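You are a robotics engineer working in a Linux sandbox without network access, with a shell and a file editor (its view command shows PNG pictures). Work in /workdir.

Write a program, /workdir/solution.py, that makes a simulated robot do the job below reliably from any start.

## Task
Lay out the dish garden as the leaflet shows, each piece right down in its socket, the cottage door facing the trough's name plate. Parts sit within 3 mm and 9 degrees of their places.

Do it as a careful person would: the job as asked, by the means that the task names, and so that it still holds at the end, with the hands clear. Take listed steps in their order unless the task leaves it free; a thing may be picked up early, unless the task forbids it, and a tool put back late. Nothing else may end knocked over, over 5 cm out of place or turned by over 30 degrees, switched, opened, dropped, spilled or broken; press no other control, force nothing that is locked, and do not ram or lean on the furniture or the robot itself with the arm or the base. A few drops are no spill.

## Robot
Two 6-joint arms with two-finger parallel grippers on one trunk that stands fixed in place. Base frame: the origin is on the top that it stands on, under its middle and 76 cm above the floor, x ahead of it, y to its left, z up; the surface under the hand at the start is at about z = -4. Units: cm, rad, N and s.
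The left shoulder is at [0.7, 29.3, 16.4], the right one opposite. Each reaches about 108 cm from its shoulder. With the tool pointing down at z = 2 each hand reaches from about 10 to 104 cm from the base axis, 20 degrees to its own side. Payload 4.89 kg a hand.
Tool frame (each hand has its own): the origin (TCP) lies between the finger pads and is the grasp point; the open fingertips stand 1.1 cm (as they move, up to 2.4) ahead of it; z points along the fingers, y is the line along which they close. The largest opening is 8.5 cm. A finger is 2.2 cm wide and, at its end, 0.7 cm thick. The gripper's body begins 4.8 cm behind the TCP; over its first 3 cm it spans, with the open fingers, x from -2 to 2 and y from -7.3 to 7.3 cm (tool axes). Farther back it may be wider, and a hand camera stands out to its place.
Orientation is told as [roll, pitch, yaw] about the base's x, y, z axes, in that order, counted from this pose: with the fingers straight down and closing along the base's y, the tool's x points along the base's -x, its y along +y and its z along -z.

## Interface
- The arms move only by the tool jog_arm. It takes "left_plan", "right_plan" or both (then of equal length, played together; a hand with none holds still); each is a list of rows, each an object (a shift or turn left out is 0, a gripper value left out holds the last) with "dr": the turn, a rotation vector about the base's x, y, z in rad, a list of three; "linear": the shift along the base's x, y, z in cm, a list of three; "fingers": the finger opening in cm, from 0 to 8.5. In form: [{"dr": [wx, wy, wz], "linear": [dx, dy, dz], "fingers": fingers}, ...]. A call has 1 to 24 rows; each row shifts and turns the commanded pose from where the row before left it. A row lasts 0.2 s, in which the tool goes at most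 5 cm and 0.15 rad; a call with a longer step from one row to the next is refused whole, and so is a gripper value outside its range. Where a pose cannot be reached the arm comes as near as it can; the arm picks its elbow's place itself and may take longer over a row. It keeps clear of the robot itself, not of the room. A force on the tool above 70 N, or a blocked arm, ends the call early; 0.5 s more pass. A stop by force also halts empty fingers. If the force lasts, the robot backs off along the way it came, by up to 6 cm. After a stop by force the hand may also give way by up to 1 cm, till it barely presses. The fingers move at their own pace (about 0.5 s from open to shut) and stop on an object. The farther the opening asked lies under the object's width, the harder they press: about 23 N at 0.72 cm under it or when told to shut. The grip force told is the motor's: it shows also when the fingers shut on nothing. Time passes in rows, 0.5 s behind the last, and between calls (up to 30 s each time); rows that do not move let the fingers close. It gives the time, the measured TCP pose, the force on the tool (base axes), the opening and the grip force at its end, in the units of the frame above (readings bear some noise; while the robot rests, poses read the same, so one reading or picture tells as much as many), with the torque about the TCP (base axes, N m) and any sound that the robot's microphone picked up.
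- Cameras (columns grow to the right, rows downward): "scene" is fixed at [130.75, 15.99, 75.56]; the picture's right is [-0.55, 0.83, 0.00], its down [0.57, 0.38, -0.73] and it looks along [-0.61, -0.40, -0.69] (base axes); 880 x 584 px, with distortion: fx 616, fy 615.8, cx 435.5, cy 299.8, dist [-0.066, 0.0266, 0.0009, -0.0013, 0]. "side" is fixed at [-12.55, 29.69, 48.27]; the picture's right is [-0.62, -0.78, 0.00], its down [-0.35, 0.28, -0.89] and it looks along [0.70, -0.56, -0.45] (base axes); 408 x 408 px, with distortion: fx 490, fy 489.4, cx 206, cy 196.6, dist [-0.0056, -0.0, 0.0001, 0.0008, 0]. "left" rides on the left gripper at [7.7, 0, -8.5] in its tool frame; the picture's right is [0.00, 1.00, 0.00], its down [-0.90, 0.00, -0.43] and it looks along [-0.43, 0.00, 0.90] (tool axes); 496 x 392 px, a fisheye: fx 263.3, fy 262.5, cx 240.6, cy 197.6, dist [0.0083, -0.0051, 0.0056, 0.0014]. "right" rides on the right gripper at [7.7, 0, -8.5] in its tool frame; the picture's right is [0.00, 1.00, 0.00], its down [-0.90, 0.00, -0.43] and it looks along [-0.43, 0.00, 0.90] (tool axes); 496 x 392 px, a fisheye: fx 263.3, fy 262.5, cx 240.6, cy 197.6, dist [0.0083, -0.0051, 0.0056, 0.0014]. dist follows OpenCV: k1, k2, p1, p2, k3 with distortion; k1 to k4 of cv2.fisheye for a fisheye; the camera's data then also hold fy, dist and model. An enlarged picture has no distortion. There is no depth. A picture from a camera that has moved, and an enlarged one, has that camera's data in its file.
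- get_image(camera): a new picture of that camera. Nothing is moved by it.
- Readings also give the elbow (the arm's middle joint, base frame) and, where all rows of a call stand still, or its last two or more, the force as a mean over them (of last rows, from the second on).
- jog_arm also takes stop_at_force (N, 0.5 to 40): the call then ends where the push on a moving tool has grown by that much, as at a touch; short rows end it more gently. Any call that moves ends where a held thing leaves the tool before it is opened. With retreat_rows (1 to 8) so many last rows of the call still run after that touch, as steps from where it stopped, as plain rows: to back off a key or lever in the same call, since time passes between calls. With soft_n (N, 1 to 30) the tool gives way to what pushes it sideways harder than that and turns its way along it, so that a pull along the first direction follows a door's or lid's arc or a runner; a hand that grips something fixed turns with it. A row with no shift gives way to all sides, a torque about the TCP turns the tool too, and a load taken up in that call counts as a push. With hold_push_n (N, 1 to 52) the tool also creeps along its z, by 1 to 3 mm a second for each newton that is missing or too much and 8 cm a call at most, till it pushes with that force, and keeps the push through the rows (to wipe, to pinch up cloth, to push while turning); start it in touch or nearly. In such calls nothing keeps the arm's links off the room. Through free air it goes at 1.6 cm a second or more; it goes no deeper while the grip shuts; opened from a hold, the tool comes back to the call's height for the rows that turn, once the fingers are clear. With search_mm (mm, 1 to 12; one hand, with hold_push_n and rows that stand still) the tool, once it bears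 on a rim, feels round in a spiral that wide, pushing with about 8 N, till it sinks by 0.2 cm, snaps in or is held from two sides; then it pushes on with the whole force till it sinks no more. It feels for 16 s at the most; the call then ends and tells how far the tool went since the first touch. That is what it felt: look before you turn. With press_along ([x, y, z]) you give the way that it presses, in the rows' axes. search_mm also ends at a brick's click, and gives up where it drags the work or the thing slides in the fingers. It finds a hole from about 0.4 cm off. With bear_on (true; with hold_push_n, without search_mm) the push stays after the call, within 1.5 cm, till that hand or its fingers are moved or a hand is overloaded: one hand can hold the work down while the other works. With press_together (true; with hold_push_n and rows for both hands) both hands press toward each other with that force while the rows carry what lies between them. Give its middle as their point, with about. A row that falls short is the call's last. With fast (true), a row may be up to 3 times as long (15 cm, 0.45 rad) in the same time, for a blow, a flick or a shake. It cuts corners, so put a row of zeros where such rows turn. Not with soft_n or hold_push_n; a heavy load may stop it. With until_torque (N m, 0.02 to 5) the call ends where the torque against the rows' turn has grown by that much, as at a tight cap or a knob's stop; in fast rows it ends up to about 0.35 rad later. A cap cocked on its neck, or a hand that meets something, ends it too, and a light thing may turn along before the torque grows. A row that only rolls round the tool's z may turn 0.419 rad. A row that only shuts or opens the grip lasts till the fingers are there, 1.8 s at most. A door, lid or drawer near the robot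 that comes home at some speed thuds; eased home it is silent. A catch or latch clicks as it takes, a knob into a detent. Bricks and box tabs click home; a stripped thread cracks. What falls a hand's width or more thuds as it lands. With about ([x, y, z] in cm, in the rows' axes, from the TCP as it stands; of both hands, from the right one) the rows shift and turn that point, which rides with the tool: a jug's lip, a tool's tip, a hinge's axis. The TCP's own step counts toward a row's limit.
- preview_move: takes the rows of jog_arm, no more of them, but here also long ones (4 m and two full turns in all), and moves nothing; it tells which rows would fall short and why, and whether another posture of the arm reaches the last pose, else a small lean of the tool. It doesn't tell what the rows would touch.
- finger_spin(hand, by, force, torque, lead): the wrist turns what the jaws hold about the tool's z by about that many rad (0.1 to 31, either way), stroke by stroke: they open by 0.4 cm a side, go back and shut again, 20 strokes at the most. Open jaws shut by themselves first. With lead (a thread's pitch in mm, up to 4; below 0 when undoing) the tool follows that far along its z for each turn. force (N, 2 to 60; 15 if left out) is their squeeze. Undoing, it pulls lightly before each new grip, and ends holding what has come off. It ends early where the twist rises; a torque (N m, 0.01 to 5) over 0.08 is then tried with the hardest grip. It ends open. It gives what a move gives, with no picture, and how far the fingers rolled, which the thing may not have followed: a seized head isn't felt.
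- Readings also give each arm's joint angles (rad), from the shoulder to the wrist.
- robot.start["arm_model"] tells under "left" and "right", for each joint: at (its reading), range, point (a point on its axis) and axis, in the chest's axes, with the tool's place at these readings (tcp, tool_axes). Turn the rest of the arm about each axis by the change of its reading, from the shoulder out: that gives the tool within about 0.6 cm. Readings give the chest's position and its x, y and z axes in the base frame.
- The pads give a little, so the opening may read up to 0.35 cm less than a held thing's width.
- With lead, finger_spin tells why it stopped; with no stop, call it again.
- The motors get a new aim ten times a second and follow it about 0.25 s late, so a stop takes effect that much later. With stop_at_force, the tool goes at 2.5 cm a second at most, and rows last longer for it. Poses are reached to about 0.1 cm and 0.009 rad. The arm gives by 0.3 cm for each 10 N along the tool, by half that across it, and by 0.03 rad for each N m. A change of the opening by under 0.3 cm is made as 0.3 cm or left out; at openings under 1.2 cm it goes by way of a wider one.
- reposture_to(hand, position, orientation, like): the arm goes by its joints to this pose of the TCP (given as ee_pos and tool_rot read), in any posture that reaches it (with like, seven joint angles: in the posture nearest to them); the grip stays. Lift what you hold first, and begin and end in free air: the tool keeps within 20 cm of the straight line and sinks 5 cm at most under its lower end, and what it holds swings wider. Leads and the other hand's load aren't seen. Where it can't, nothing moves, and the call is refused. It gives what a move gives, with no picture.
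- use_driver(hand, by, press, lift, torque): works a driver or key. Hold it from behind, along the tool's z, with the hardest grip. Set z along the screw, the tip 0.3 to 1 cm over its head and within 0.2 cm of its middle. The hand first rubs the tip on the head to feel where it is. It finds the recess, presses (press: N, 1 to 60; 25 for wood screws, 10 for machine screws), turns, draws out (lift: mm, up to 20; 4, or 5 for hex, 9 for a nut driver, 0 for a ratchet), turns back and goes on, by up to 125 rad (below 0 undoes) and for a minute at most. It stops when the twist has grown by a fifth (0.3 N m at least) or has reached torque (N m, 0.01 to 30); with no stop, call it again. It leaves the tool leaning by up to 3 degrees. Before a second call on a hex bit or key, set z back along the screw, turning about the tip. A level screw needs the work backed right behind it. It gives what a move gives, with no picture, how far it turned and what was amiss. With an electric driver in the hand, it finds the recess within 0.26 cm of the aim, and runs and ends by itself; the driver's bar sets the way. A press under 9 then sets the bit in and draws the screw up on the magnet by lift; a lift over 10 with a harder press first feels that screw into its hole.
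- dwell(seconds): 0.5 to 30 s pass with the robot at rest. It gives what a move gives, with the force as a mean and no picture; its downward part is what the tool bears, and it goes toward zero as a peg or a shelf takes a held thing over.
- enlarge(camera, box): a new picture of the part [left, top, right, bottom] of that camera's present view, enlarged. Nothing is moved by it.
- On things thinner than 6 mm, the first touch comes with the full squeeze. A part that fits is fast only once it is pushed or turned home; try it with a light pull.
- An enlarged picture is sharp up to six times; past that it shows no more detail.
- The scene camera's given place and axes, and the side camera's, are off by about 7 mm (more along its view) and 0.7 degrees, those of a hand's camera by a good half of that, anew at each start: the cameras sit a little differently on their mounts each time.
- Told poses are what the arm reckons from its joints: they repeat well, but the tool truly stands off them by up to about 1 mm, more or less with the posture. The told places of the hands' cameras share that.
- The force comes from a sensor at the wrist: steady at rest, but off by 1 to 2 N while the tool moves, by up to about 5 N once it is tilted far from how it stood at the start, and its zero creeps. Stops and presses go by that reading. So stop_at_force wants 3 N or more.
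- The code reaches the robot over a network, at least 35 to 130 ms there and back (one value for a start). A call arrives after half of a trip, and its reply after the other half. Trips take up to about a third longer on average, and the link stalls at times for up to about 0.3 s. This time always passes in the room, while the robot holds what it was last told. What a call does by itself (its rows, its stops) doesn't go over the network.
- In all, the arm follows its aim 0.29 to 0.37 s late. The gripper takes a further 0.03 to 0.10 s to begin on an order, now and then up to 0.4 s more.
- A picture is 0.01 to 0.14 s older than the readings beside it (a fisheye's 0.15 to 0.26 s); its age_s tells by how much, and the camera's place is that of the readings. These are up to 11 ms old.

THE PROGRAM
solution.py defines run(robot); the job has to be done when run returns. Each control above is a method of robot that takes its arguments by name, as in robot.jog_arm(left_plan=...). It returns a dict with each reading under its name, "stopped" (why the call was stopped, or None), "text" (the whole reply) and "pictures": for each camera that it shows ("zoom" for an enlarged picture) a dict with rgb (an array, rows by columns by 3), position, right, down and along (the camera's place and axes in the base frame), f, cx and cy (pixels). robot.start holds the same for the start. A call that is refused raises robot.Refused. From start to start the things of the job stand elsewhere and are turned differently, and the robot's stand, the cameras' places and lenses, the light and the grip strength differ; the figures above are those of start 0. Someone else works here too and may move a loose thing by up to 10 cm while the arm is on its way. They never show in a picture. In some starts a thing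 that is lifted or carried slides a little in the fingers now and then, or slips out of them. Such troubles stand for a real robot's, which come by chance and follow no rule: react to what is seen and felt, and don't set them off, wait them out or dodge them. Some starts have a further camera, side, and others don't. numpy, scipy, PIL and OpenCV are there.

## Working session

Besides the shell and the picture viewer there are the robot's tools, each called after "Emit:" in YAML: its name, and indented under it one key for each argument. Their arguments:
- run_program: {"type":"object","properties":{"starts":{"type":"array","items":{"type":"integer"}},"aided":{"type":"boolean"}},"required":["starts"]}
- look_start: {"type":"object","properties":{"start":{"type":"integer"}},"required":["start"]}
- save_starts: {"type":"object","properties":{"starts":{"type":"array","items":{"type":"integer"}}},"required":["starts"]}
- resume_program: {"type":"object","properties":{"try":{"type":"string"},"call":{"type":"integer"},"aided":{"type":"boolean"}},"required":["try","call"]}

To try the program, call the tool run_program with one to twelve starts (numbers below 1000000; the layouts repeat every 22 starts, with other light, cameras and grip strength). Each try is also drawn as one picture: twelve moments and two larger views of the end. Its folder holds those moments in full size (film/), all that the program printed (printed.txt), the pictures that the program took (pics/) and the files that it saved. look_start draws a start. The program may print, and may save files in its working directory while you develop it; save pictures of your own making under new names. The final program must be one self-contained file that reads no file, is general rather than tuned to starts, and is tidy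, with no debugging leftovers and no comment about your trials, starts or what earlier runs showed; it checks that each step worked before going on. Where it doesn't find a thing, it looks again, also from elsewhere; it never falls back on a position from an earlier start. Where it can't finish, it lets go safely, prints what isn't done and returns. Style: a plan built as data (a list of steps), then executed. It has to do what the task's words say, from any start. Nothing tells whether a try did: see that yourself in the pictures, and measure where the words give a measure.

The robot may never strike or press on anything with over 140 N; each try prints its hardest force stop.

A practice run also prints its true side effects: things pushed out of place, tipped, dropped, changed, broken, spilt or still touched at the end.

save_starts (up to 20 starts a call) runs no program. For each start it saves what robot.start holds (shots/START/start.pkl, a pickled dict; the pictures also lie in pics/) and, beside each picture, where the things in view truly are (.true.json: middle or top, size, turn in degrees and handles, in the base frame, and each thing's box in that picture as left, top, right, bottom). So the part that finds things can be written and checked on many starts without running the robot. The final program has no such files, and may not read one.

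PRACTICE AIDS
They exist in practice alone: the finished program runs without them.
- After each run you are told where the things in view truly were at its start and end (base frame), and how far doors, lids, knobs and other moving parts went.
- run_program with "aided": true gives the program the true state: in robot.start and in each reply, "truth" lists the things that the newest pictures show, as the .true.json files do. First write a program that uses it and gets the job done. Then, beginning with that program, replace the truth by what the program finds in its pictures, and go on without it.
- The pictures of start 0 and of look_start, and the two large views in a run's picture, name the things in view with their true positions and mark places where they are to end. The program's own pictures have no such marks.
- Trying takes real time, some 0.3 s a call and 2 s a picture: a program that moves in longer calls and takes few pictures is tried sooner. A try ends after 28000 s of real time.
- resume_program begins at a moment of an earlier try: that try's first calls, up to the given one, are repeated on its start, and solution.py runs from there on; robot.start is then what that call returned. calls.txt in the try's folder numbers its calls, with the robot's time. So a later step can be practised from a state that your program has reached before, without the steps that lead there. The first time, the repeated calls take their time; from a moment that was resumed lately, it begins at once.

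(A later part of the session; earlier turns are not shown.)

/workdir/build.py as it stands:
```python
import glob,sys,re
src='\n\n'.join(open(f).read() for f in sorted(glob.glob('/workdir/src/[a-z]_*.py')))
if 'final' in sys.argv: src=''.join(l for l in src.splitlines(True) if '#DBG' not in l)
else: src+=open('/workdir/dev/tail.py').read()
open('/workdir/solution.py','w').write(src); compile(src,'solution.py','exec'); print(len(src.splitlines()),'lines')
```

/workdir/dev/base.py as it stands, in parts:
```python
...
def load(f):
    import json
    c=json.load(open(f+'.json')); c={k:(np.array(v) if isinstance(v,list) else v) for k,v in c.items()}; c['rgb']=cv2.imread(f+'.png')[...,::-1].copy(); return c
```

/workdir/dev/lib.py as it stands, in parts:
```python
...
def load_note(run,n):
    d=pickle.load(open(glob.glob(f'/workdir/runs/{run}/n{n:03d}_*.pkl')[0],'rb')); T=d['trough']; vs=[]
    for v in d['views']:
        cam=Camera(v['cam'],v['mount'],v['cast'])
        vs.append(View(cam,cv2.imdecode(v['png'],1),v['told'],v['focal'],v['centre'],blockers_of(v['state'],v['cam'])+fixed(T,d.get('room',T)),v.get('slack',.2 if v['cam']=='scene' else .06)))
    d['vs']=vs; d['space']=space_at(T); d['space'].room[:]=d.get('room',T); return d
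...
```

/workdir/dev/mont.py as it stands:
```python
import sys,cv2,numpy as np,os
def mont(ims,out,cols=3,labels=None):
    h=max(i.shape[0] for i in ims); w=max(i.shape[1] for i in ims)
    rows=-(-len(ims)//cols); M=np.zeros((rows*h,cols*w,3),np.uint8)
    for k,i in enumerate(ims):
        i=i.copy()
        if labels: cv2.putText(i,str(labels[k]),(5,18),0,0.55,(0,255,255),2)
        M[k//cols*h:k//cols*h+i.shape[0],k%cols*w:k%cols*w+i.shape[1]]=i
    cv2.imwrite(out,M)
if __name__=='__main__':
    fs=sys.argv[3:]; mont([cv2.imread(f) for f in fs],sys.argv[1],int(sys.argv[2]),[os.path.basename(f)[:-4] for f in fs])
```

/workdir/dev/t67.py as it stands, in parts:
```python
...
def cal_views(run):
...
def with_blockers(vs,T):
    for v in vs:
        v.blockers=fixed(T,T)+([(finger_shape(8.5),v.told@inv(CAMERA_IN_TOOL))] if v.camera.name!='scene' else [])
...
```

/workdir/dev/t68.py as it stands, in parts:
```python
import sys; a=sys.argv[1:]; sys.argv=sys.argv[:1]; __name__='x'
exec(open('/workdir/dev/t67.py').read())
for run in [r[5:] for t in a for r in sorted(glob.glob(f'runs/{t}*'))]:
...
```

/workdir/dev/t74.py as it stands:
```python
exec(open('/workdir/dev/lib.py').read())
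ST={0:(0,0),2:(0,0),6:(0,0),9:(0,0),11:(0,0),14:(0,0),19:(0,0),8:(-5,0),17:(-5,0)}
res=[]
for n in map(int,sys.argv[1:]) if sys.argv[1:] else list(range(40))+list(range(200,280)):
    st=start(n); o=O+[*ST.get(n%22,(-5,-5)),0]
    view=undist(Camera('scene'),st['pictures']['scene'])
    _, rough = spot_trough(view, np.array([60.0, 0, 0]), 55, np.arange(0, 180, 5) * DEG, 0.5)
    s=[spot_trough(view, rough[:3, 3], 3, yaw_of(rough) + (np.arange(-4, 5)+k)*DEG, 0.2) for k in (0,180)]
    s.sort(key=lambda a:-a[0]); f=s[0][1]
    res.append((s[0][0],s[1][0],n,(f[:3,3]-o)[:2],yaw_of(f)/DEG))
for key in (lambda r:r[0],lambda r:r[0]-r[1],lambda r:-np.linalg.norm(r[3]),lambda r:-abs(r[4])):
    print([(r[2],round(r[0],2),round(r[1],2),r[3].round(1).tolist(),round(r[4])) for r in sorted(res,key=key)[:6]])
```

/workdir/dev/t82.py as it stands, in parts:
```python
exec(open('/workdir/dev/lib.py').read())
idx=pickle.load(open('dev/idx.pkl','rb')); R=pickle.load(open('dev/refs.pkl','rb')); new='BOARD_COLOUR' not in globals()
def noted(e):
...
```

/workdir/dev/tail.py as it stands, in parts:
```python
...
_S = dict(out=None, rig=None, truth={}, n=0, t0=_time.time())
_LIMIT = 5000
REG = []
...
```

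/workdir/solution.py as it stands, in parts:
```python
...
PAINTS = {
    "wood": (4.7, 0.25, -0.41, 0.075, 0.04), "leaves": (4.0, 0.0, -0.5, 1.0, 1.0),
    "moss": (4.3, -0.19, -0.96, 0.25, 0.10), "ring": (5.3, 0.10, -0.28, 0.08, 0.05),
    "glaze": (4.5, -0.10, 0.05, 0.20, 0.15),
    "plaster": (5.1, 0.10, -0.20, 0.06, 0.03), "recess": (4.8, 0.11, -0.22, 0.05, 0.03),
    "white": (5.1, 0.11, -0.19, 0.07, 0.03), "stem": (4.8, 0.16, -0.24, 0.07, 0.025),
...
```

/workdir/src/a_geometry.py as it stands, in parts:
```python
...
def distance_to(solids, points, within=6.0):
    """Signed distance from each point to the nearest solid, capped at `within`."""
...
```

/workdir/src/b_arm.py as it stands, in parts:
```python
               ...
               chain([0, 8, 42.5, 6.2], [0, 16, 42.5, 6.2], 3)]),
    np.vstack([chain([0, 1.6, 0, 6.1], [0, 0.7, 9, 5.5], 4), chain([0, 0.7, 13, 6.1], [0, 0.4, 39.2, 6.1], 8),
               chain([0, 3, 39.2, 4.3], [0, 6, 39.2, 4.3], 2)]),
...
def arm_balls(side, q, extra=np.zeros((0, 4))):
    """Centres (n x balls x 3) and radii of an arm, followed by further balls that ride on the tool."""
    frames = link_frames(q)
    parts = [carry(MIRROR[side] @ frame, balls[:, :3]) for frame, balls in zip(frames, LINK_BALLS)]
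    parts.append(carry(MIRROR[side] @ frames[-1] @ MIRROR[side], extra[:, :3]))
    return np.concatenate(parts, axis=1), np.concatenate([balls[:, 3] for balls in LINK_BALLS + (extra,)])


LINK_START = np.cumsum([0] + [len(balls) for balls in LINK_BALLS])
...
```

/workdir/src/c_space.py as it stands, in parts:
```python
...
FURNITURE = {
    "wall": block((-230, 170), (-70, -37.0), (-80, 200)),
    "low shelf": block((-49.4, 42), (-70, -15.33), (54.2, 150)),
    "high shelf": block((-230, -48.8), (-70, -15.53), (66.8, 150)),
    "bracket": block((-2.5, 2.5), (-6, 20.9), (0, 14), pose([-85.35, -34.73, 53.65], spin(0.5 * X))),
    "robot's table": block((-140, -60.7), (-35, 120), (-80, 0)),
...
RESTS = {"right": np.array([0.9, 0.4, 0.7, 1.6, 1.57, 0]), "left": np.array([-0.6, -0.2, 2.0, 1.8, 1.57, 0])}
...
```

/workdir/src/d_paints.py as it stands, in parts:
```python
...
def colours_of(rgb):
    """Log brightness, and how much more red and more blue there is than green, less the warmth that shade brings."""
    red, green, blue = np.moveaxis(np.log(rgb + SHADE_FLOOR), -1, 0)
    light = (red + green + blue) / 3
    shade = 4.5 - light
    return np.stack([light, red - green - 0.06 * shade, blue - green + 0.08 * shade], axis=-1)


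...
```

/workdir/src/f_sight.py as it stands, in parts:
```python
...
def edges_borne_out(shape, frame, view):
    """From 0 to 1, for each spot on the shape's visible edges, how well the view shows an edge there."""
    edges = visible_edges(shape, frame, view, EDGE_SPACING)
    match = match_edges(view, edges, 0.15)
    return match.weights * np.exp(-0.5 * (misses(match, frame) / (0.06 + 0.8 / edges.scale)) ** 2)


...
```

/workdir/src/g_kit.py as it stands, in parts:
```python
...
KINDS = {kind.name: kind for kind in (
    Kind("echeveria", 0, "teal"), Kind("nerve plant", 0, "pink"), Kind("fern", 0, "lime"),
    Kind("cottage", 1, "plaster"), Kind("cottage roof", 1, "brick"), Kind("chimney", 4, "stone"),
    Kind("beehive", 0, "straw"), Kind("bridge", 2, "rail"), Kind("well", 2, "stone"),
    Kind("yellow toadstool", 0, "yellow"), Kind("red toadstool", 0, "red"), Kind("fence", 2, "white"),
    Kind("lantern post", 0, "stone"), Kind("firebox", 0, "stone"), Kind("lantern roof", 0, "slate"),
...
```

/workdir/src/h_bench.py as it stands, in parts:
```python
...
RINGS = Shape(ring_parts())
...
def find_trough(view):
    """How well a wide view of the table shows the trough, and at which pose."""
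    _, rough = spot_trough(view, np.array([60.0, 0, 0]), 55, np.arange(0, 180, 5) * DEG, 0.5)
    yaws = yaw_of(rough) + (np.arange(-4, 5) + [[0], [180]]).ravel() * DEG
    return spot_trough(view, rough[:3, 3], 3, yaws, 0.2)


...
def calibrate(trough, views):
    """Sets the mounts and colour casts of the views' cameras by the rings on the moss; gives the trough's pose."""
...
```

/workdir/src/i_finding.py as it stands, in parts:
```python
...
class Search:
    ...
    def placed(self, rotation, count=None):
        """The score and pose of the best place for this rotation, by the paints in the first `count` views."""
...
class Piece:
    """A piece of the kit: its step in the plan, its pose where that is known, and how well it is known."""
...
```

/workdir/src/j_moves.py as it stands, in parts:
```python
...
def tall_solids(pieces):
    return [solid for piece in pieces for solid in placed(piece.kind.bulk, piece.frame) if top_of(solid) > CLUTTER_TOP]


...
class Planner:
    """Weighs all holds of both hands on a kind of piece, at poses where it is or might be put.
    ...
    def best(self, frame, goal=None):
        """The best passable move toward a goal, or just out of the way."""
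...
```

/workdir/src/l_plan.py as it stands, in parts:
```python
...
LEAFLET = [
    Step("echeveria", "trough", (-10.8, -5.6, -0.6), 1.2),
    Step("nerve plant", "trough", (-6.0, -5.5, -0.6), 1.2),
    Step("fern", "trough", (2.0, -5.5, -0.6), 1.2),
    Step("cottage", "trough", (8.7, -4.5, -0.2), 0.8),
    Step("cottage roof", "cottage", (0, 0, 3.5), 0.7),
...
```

```bash
cd /workdir; rm -rf /tmp/s58; cp -r src /tmp/s58; sed -i 's/chain(\[0, 1.6, 0, 6.1\]/chain([0, 1.6, 0, 5.8]/' /tmp/s58/b_arm.py; (SRC=/workdir/snap/src_09 python dev/t65.py 11 6 > /tmp/a.txt 2>&1 & SRC=/tmp/s58 python dev/t65.py 11 6 > /tmp/b.txt 2>&1; wait); cat /tmp/a.txt /tmp/b.txt | grep "now\|Error" | cut -c1-190; grep -h "fern" runs/024_start77/out.txt runs/022_start55/out.txt | cut -c1-200 | head -24; grep -h -B3 -A3 "leant" runs/025_start104/out.txt | cut -c1-220 | head -30; cat dev/t70.py
```

```text
11 nerve plant  [ 23. -20.] t87 d99 later fetch c1.6 room 0.2 | now right fetch c1.6 {'furn': 0.9, 'ground': 8.1, 'things': 0.9} tilt 40 14s
11 fern         [29.  7.] t86 d109 later None cinf room -9.0 | now None None cinf 34s
6 firebox      [ 30. -15.] t0 d105 later None cinf room -9.0 | now right fetch c7.2 {'furn': -0.6, 'ground': 0.5, 'things': -0.6} tilt 50 39s
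11 nerve plant  [ 23. -20.] t87 d99 later fetch c1.6 room 0.2 | now right fetch c1.6 {'furn': 0.9, 'ground': 8.1, 'things': 0.9} tilt 40 10s
11 fern         [29.  7.] t86 d109 later None cinf room -9.0 | now None None cinf 35s
6 firebox      [ 30. -15.] t0 d105 later None cinf room -9.0 | now right fetch c7.2 {'furn': -0.6, 'ground': 0.5, 'things': -0.6} tilt 50 38s
 18 t60 c29 found fern q 0.62 foot [27.54  4.33 -2.57] tilt 87.2 yaw 6  | TRUE err [0.03 0.05 0.38] tilt 86 yaw -40.0 foot -5.4
 19 t94 c35 study fern q 0.78 foot [27.54  4.17 -2.93] tilt 87.3 yaw 122  | TRUE err [ 0.02 -0.1   0.01] tilt 86 yaw -40.0 foot -5.4
 27 t183 c69 move fern right fetch w2.40 cost 3.4 tilts 40/40 cam up tip-foot [ 0.13 -0.42  2.13] 
 28 t200 c73 confirm fern q 0.83 foot [27.54  4.27 -2.9 ] tilt 87.0 yaw 120  True | TRUE err [-0.01  0.01  0.05] tilt 86 yaw -40.0 foot -5.4
 29 t200 c73 move fern right fetch w2.40 cost 3.0 tilts 40/40 cam up tip-foot [ 0.14 -0.43  2.12] 
 31 t241 c90 study fern q 0.80 foot [-6.57 32.6  -2.87] tilt 86.6 yaw -146  | TRUE err [ 0.05 -0.03  0.1 ] tilt 86 yaw 69.0 foot -5.4
 46 t343 c137 move fern right seat w2.40 cost 3.0 tilts 27/60 cam up tip-foot [ 0.62 -0.04  2.36] 
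 47 t352 c141 confirm fern q 0.87 foot [-6.55 32.61 -2.81] tilt 86.5 yaw -148  True | TRUE err [ 0.08 -0.01  0.17] tilt 86 yaw 69.0 foot -5.4
 48 t352 c141 move fern right seat w2.40 cost 2.7 tilts 27/60 cam up tip-foot [ 0.62 -0.04  2.36] 
 50 t376 c153 sight fern q 0.52 foot [ 2.   -5.42  1.46] tilt 6.0 yaw -86  moved [ 0.06  0.08 -0.04] 5.95 | TRUE err [ 0.05 -0.19 -0.1 ] tilt 1 yaw 130.0 foot 1.5 REG [('track', 0.78), ('r', 0.6, [0.0
 52 t387 c160 check fern q 0.81 foot [ 2.01 -5.52 -0.6 ] tilt 0.1 yaw 0  off [ 0.   -0.01 -0.  ] | TRUE err [-0.12  0.11  0.05] tilt 0 yaw 129.0 foot -0.6 REG [('track', 0.81), ('s', 0.81, [0.01, -0.0
160 t1111 c515 inspect fern q 0.74 foot [ 2.   -5.5  -0.61] tilt 0.6 yaw 0  off [-0.   -0.02 -0.01] | TRUE err [-0.12  0.1   0.04] tilt 0 yaw 129.0 foot -0.6
 55 t393 c158 gripped 4.40 4.40 [0.9, 1.3, -0.3] 
 56 t408 c166 sight cottage roof q 0.73 foot [ 8.76 -4.54  4.96] tilt 0.5 yaw 0  moved [ 0.1  -0.02  0.05] 0.42 | TRUE err [0.16 0.03 0.01] tilt 0 yaw -180.0 foot 4.9 REG [('track', 0.81), ('r', 0.75, [0.16, -0.02]), ('s
 57 t415 c169 touch [ 0.   -0.04  0.05] [0.9, -0.5, 2.0] True 
   ! 171 None {'the right forearm leant on something, up to 42 N': ''}
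 58 t418 c173 check cottage roof q 0.77 foot [ 8.81 -4.46  3.35] tilt 0.4 yaw 0  off [0.09 0.02 0.05] | TRUE err [ 0.09 -0.   -0.  ] tilt 0 yaw -180.0 foot 3.3 REG [('track', 0.8), ('s', 0.8, [-0.01, -0.01]), ('r', 0.85,
 59 t418 c173 move red toadstool left stage w2.50 cost 0.8 tilts 20/20 cam low tip-foot [ 0.12 -0.46  1.73] 
   ! 174 None {'the right forearm leant on something, up to 52 N': ''}
 60 t457 c179 confirm red toadstool q 0.91 foot [-19.35 -11.46  -2.79] tilt 0.0 yaw -11 S True | TRUE err [0.14 0.09 0.01] tilt 0 yaw 89.0 foot -2.8
 61 t457 c179 move red toadstool left stage w2.50 cost 0.4 tilts 20/20 cam low tip-foot [ 0.12 -0.46  1.73] 
 62 t469 c183 gripped 2.45 2.50 [-0.3, -0.3, 1.6] 
exec(open('/workdir/dev/lib.py').read())
run=sys.argv[1]
for n in map(int,sys.argv[2:]):
    d=load_note(run,n); st=d['state']; sp=d['space']
    for side in SIDES:
        q=np.delete(st[side+'_joint angles'],2); c,r=arm_balls(side,q); c=c[0]
        print(n,side,q.round(2),st[side+'_ee_pos'],st[side+'_elbow'])
        if side=='right':
            for name,s in list(FURNITURE.items())+[('mast',None)]:
                g=distance_to(placed([s],sp.room) if s else MAST,c,30)-r; k=g[LINK_START[1]:].argmin()+LINK_START[1]
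                if g[k]<6: print('   ',name,round(float(g[k]),1),'ball',k,np.searchsorted(LINK_START,k,'right')-1,c[k],r[k])grep: runs/022_start55/out.txt: No such file or directory
```

```bash
cd /workdir; python dev/t70.py 025_start104 56 58 | grep -v "left"; cat > dev/t85.py <<'E'
exec(open('/workdir/dev/lib.py').read())
run,n,name=sys.argv[1],int(sys.argv[2]),sys.argv[3]
d=load_note(run,n); sp=d['space']; sp.postures={k:v.copy() for k,v in RESTS.items()}
P=[Piece(KINDS[k],s,f) for (k,f,_),s in zip(d['pieces'],LEAFLET)]; p=[p for p in P if p.kind.name==name][0]; p.frame=d['frame']
oth=[o for o in P if o is not p and o.frame is not None]; sp.tall=tall_solids(oth)
m=Planner(sp,p.kind,oth,[]).best(p.frame,None); print(m.side,m.purpose,m.cost)
c,rr=arm_balls(m.side,m.postures[1]); u,v=LINK_START[1],LINK_START[4]; print({n:round(float((distance_to(placed([s],sp.room),c[:,u:v],20)-rr[u:v]).min()),1) for n,s in FURNITURE.items()},m.postures[1])
E
python dev/t85.py 024_start77 28 fern
```

```text
56 right [-0.    0.74  1.79  3.4   1.57 -0.01] [82.21, -28.8, 7.96] [34.59, -41.38, 47.89]
    low shelf 0.2 ball 16 2 [ 34.57 -40.46  47.88] 6.1
    leaflet 2.4 ball 27 2 [ 57.2  -41.7   15.88] 6.1
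    leaflet stand 3.2 ball 27 2 [ 57.2  -41.7   15.88] 6.1
58 right [-0.    0.71  1.79  3.37  1.57 -0.  ] [82.26, -28.76, 9.38] [33.71, -41.41, 48.7]
    low shelf -0.6 ball 16 2 [ 33.68 -40.48  48.67] 6.1
    leaflet 3.1 ball 27 2 [ 57.26 -41.75  17.36] 6.1
    leaflet stand 4.3 ball 27 2 [ 57.26 -41.75  17.36] 6.1
right fetch 3.3415895891849594
{'wall': 13.6, 'low shelf': 13.8, 'high shelf': 13.8, 'bracket': 13.8, "robot's table": 10.2, 'things behind the robot': 9.6, 'counter': 13.8, 'things on the counter': 13.8, 'leaflet': 2.1, 'leaflet stand': 2.6} [0.09 1.53 0.22 2.42 1.35 2.87]
```

```bash
cd /workdir; cat > /tmp/t.py <<'E'
import sys; sys.argv=sys.argv[:1]; __name__='x'
exec(open('/workdir/dev/t67.py').read())
R=pickle.load(open('dev/refs.pkl','rb'))
for run in ('025_start96','025_start107'):
    vs,cams=cal_views(run); s,T=find_trough(vs[0]); vs=vs[1:]; with_blockers(vs,T)
    for part in (vs[:5],vs): T=calibrate(T,part)
    print(run,round(s,2),T[:2,3],[(c.cast,np.median(colours_of(R[run,n,'moss']),0)-PAINTS['moss'][:3]) for n,c in cams.items()],min(edges_borne_out(RINGS,T,v).mean() for v in vs))
E
python /tmp/t.py; python dev/t74.py 211 96 205 28 30 274 203 1 2 3 2>&1 | head -1 | cut -c1-400; sed -i 's/^_LIMIT = 5000/_LIMIT = 5500/' dev/tail.py; cp -r src snap/src_10; python build.py
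```

```text
025_start96 0.84 [ 74.77 -19.26] [(array([0.4 , 0.04, 0.01], dtype=float32), array([0.41, 0.04, 0.01])), (array([0.28, 0.01, 0.03], dtype=float32), array([0.28, 0.01, 0.03])), (array([ 0.13, -0.01,  0.01], dtype=float32), array([ 0.14, -0.01,  0.01]))] 0.8017746022790503
025_start107 0.82 [ 79.73 -19.27] [(array([-0.09, -0.06,  0.06], dtype=float32), array([-0.08, -0.06,  0.06])), (array([ 0.09, -0.03,  0.05], dtype=float32), array([ 0.1 , -0.03,  0.06])), (array([-0.13, -0.06,  0.02], dtype=float32), array([-0.12, -0.06,  0.02]))] 0.7618003821746212
Traceback (most recent call last):
2591 lines
```

```bash
cd /workdir; python dev/t74.py 211 205 28 30 274 203 1 2 3 2>&1 | head -2 | cut -c1-400; cat dev/show.sh dev/ev.py
```

```text
[(211, 0.33, 0.32, [38.5, 14.3], 95), (203, 0.73, 0.62, [1.0, -0.0], 0), (3, 0.82, 0.69, [0.5, 1.0], 0), (1, 0.83, 0.7, [0.0, 0.6], 0), (2, 0.84, 0.71, [-0.8, -0.9], 0), (28, 0.86, 0.71, [2.0, -0.4], 0)]
[(211, 0.33, 0.32, [38.5, 14.3], 95), (203, 0.73, 0.62, [1.0, -0.0], 0), (3, 0.82, 0.69, [0.5, 1.0], 0), (2, 0.84, 0.71, [-0.8, -0.9], 0), (1, 0.83, 0.7, [0.0, 0.6], 0), (205, 0.88, 0.73, [1.0, 0.5], 0)]
#!/bin/bash
grep -E '^ *[0-9]+ t|^   !|Trace|Error|File' $1/out.txt | sed -e 's/stopped in row \([0-9]*\) (\(left\|right\) hand): the force on the tool changed.*/F\1/' -e 's/| TRUE err/|/' -e 's/  */ /g' -e 's/; the commanded pose.*//' | cut -c1-${2:-200}
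import sys,json,glob,re,numpy as np
NOM={'plug echeveria':[(-10.8,-5.6,2.0)],'plug nerve plant':[(-6,-5.5,1.9)],'plug fern':[(2,-5.5,2.3)],'cottage':[(8.7,-4.5,1.9)],'cottage roof':[(8.7,-4.5,5.0)],'cottage chimney':[(7.5,-4.5,6.7)],
'straw beehive':[(-10.6,0,1.5)],'garden bridge':[(-2.8,1.2,1.3)],'wishing well':[(4.7,1.7,2.5)],'garden toadstool':[(-5.6,6.2,1.5),(11,1.4,1.5)],'picket fence':[(3.8,6.6,1.4),(10,6.6,1.4)],
'lantern post':[(-10.1,5.8,1.6)],'lantern firebox':[(-10.1,5.8,4.2)],'lantern roof':[(-10.1,5.8,5.9)]}
PER={'cottage':360,'cottage roof':360,'cottage chimney':90,'garden bridge':180,'wishing well':180,'picket fence':180}
def judge(things):
    """things: (name, centre, yaw, tilt)"""
    o=np.array(next(c for n,c,_,_ in things if n=='cottage'))[:2]-(8.7,-4.5)
    P=[(n,np.array(c),y,t,np.array(min(NOM[n],key=lambda p:np.linalg.norm(np.array(c)[:2]-o-p[:2])))) for n,c,y,t in things if n in NOM]
    G=[p for p in P if 'plug' not in p[0] and np.linalg.norm(p[1][:2]-o-p[4][:2])<1]
    A=np.array([p[4][:2] for p in G]); B=np.array([p[1][:2] for p in G]); a,b=A-A.mean(0),B-B.mean(0)
    th=np.arctan2((a[:,0]*b[:,1]-a[:,1]*b[:,0]).sum(),(a*b).sum()); R=np.array([[np.cos(th),-np.sin(th)],[np.sin(th),np.cos(th)]]); t=B.mean(0)-R@A.mean(0)
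    bad=[]; worst=np.zeros(3)
    for n,c,y,tl,p in P:
        d=np.linalg.norm(c[:2]-R@p[:2]-t); dz=abs(c[2]-p[2]); per=PER.get(n); dy=abs((y-180-np.degrees(th)+per/2)%per-per/2) if per else 0
        if d>(.42 if 'plug' in n else .25) or dz>.15 or dy>7 or (tl or 0)>5: bad.append(f'{n} d{d:.2f} dz{dz:.1f} yaw{dy:.0f} tilt{tl}')
        elif 'plug' not in n: worst=np.maximum(worst,[d,dz,max(dy,tl or 0)])
    drift=t-[79.8,-19.275]; drift-=np.round(drift/5)*5
    return f"n{len(P)} drift {drift.round(2)} {np.degrees(th):.1f}deg worst {worst.round(2)} "+('BAD '+'; '.join(bad) if bad else 'ok')
if __name__=='__main__':
    for run in sorted(glob.glob('/workdir/runs/'+sys.argv[1]+'_*')):
        T=json.load(open(run+'/end.json'))['things']; out=open(run+'/out.txt').read()
        print(run[14:],judge([(t['name'],t['centre'],t['yaw'],t['tilt']) for t in T]),'| lean',re.findall(r'(\w+ \w+) leant on something, up to (\d+)',out),'sound',len(re.findall('sound',out)),out.splitlines()[-1].split('end')[1][:30])
```

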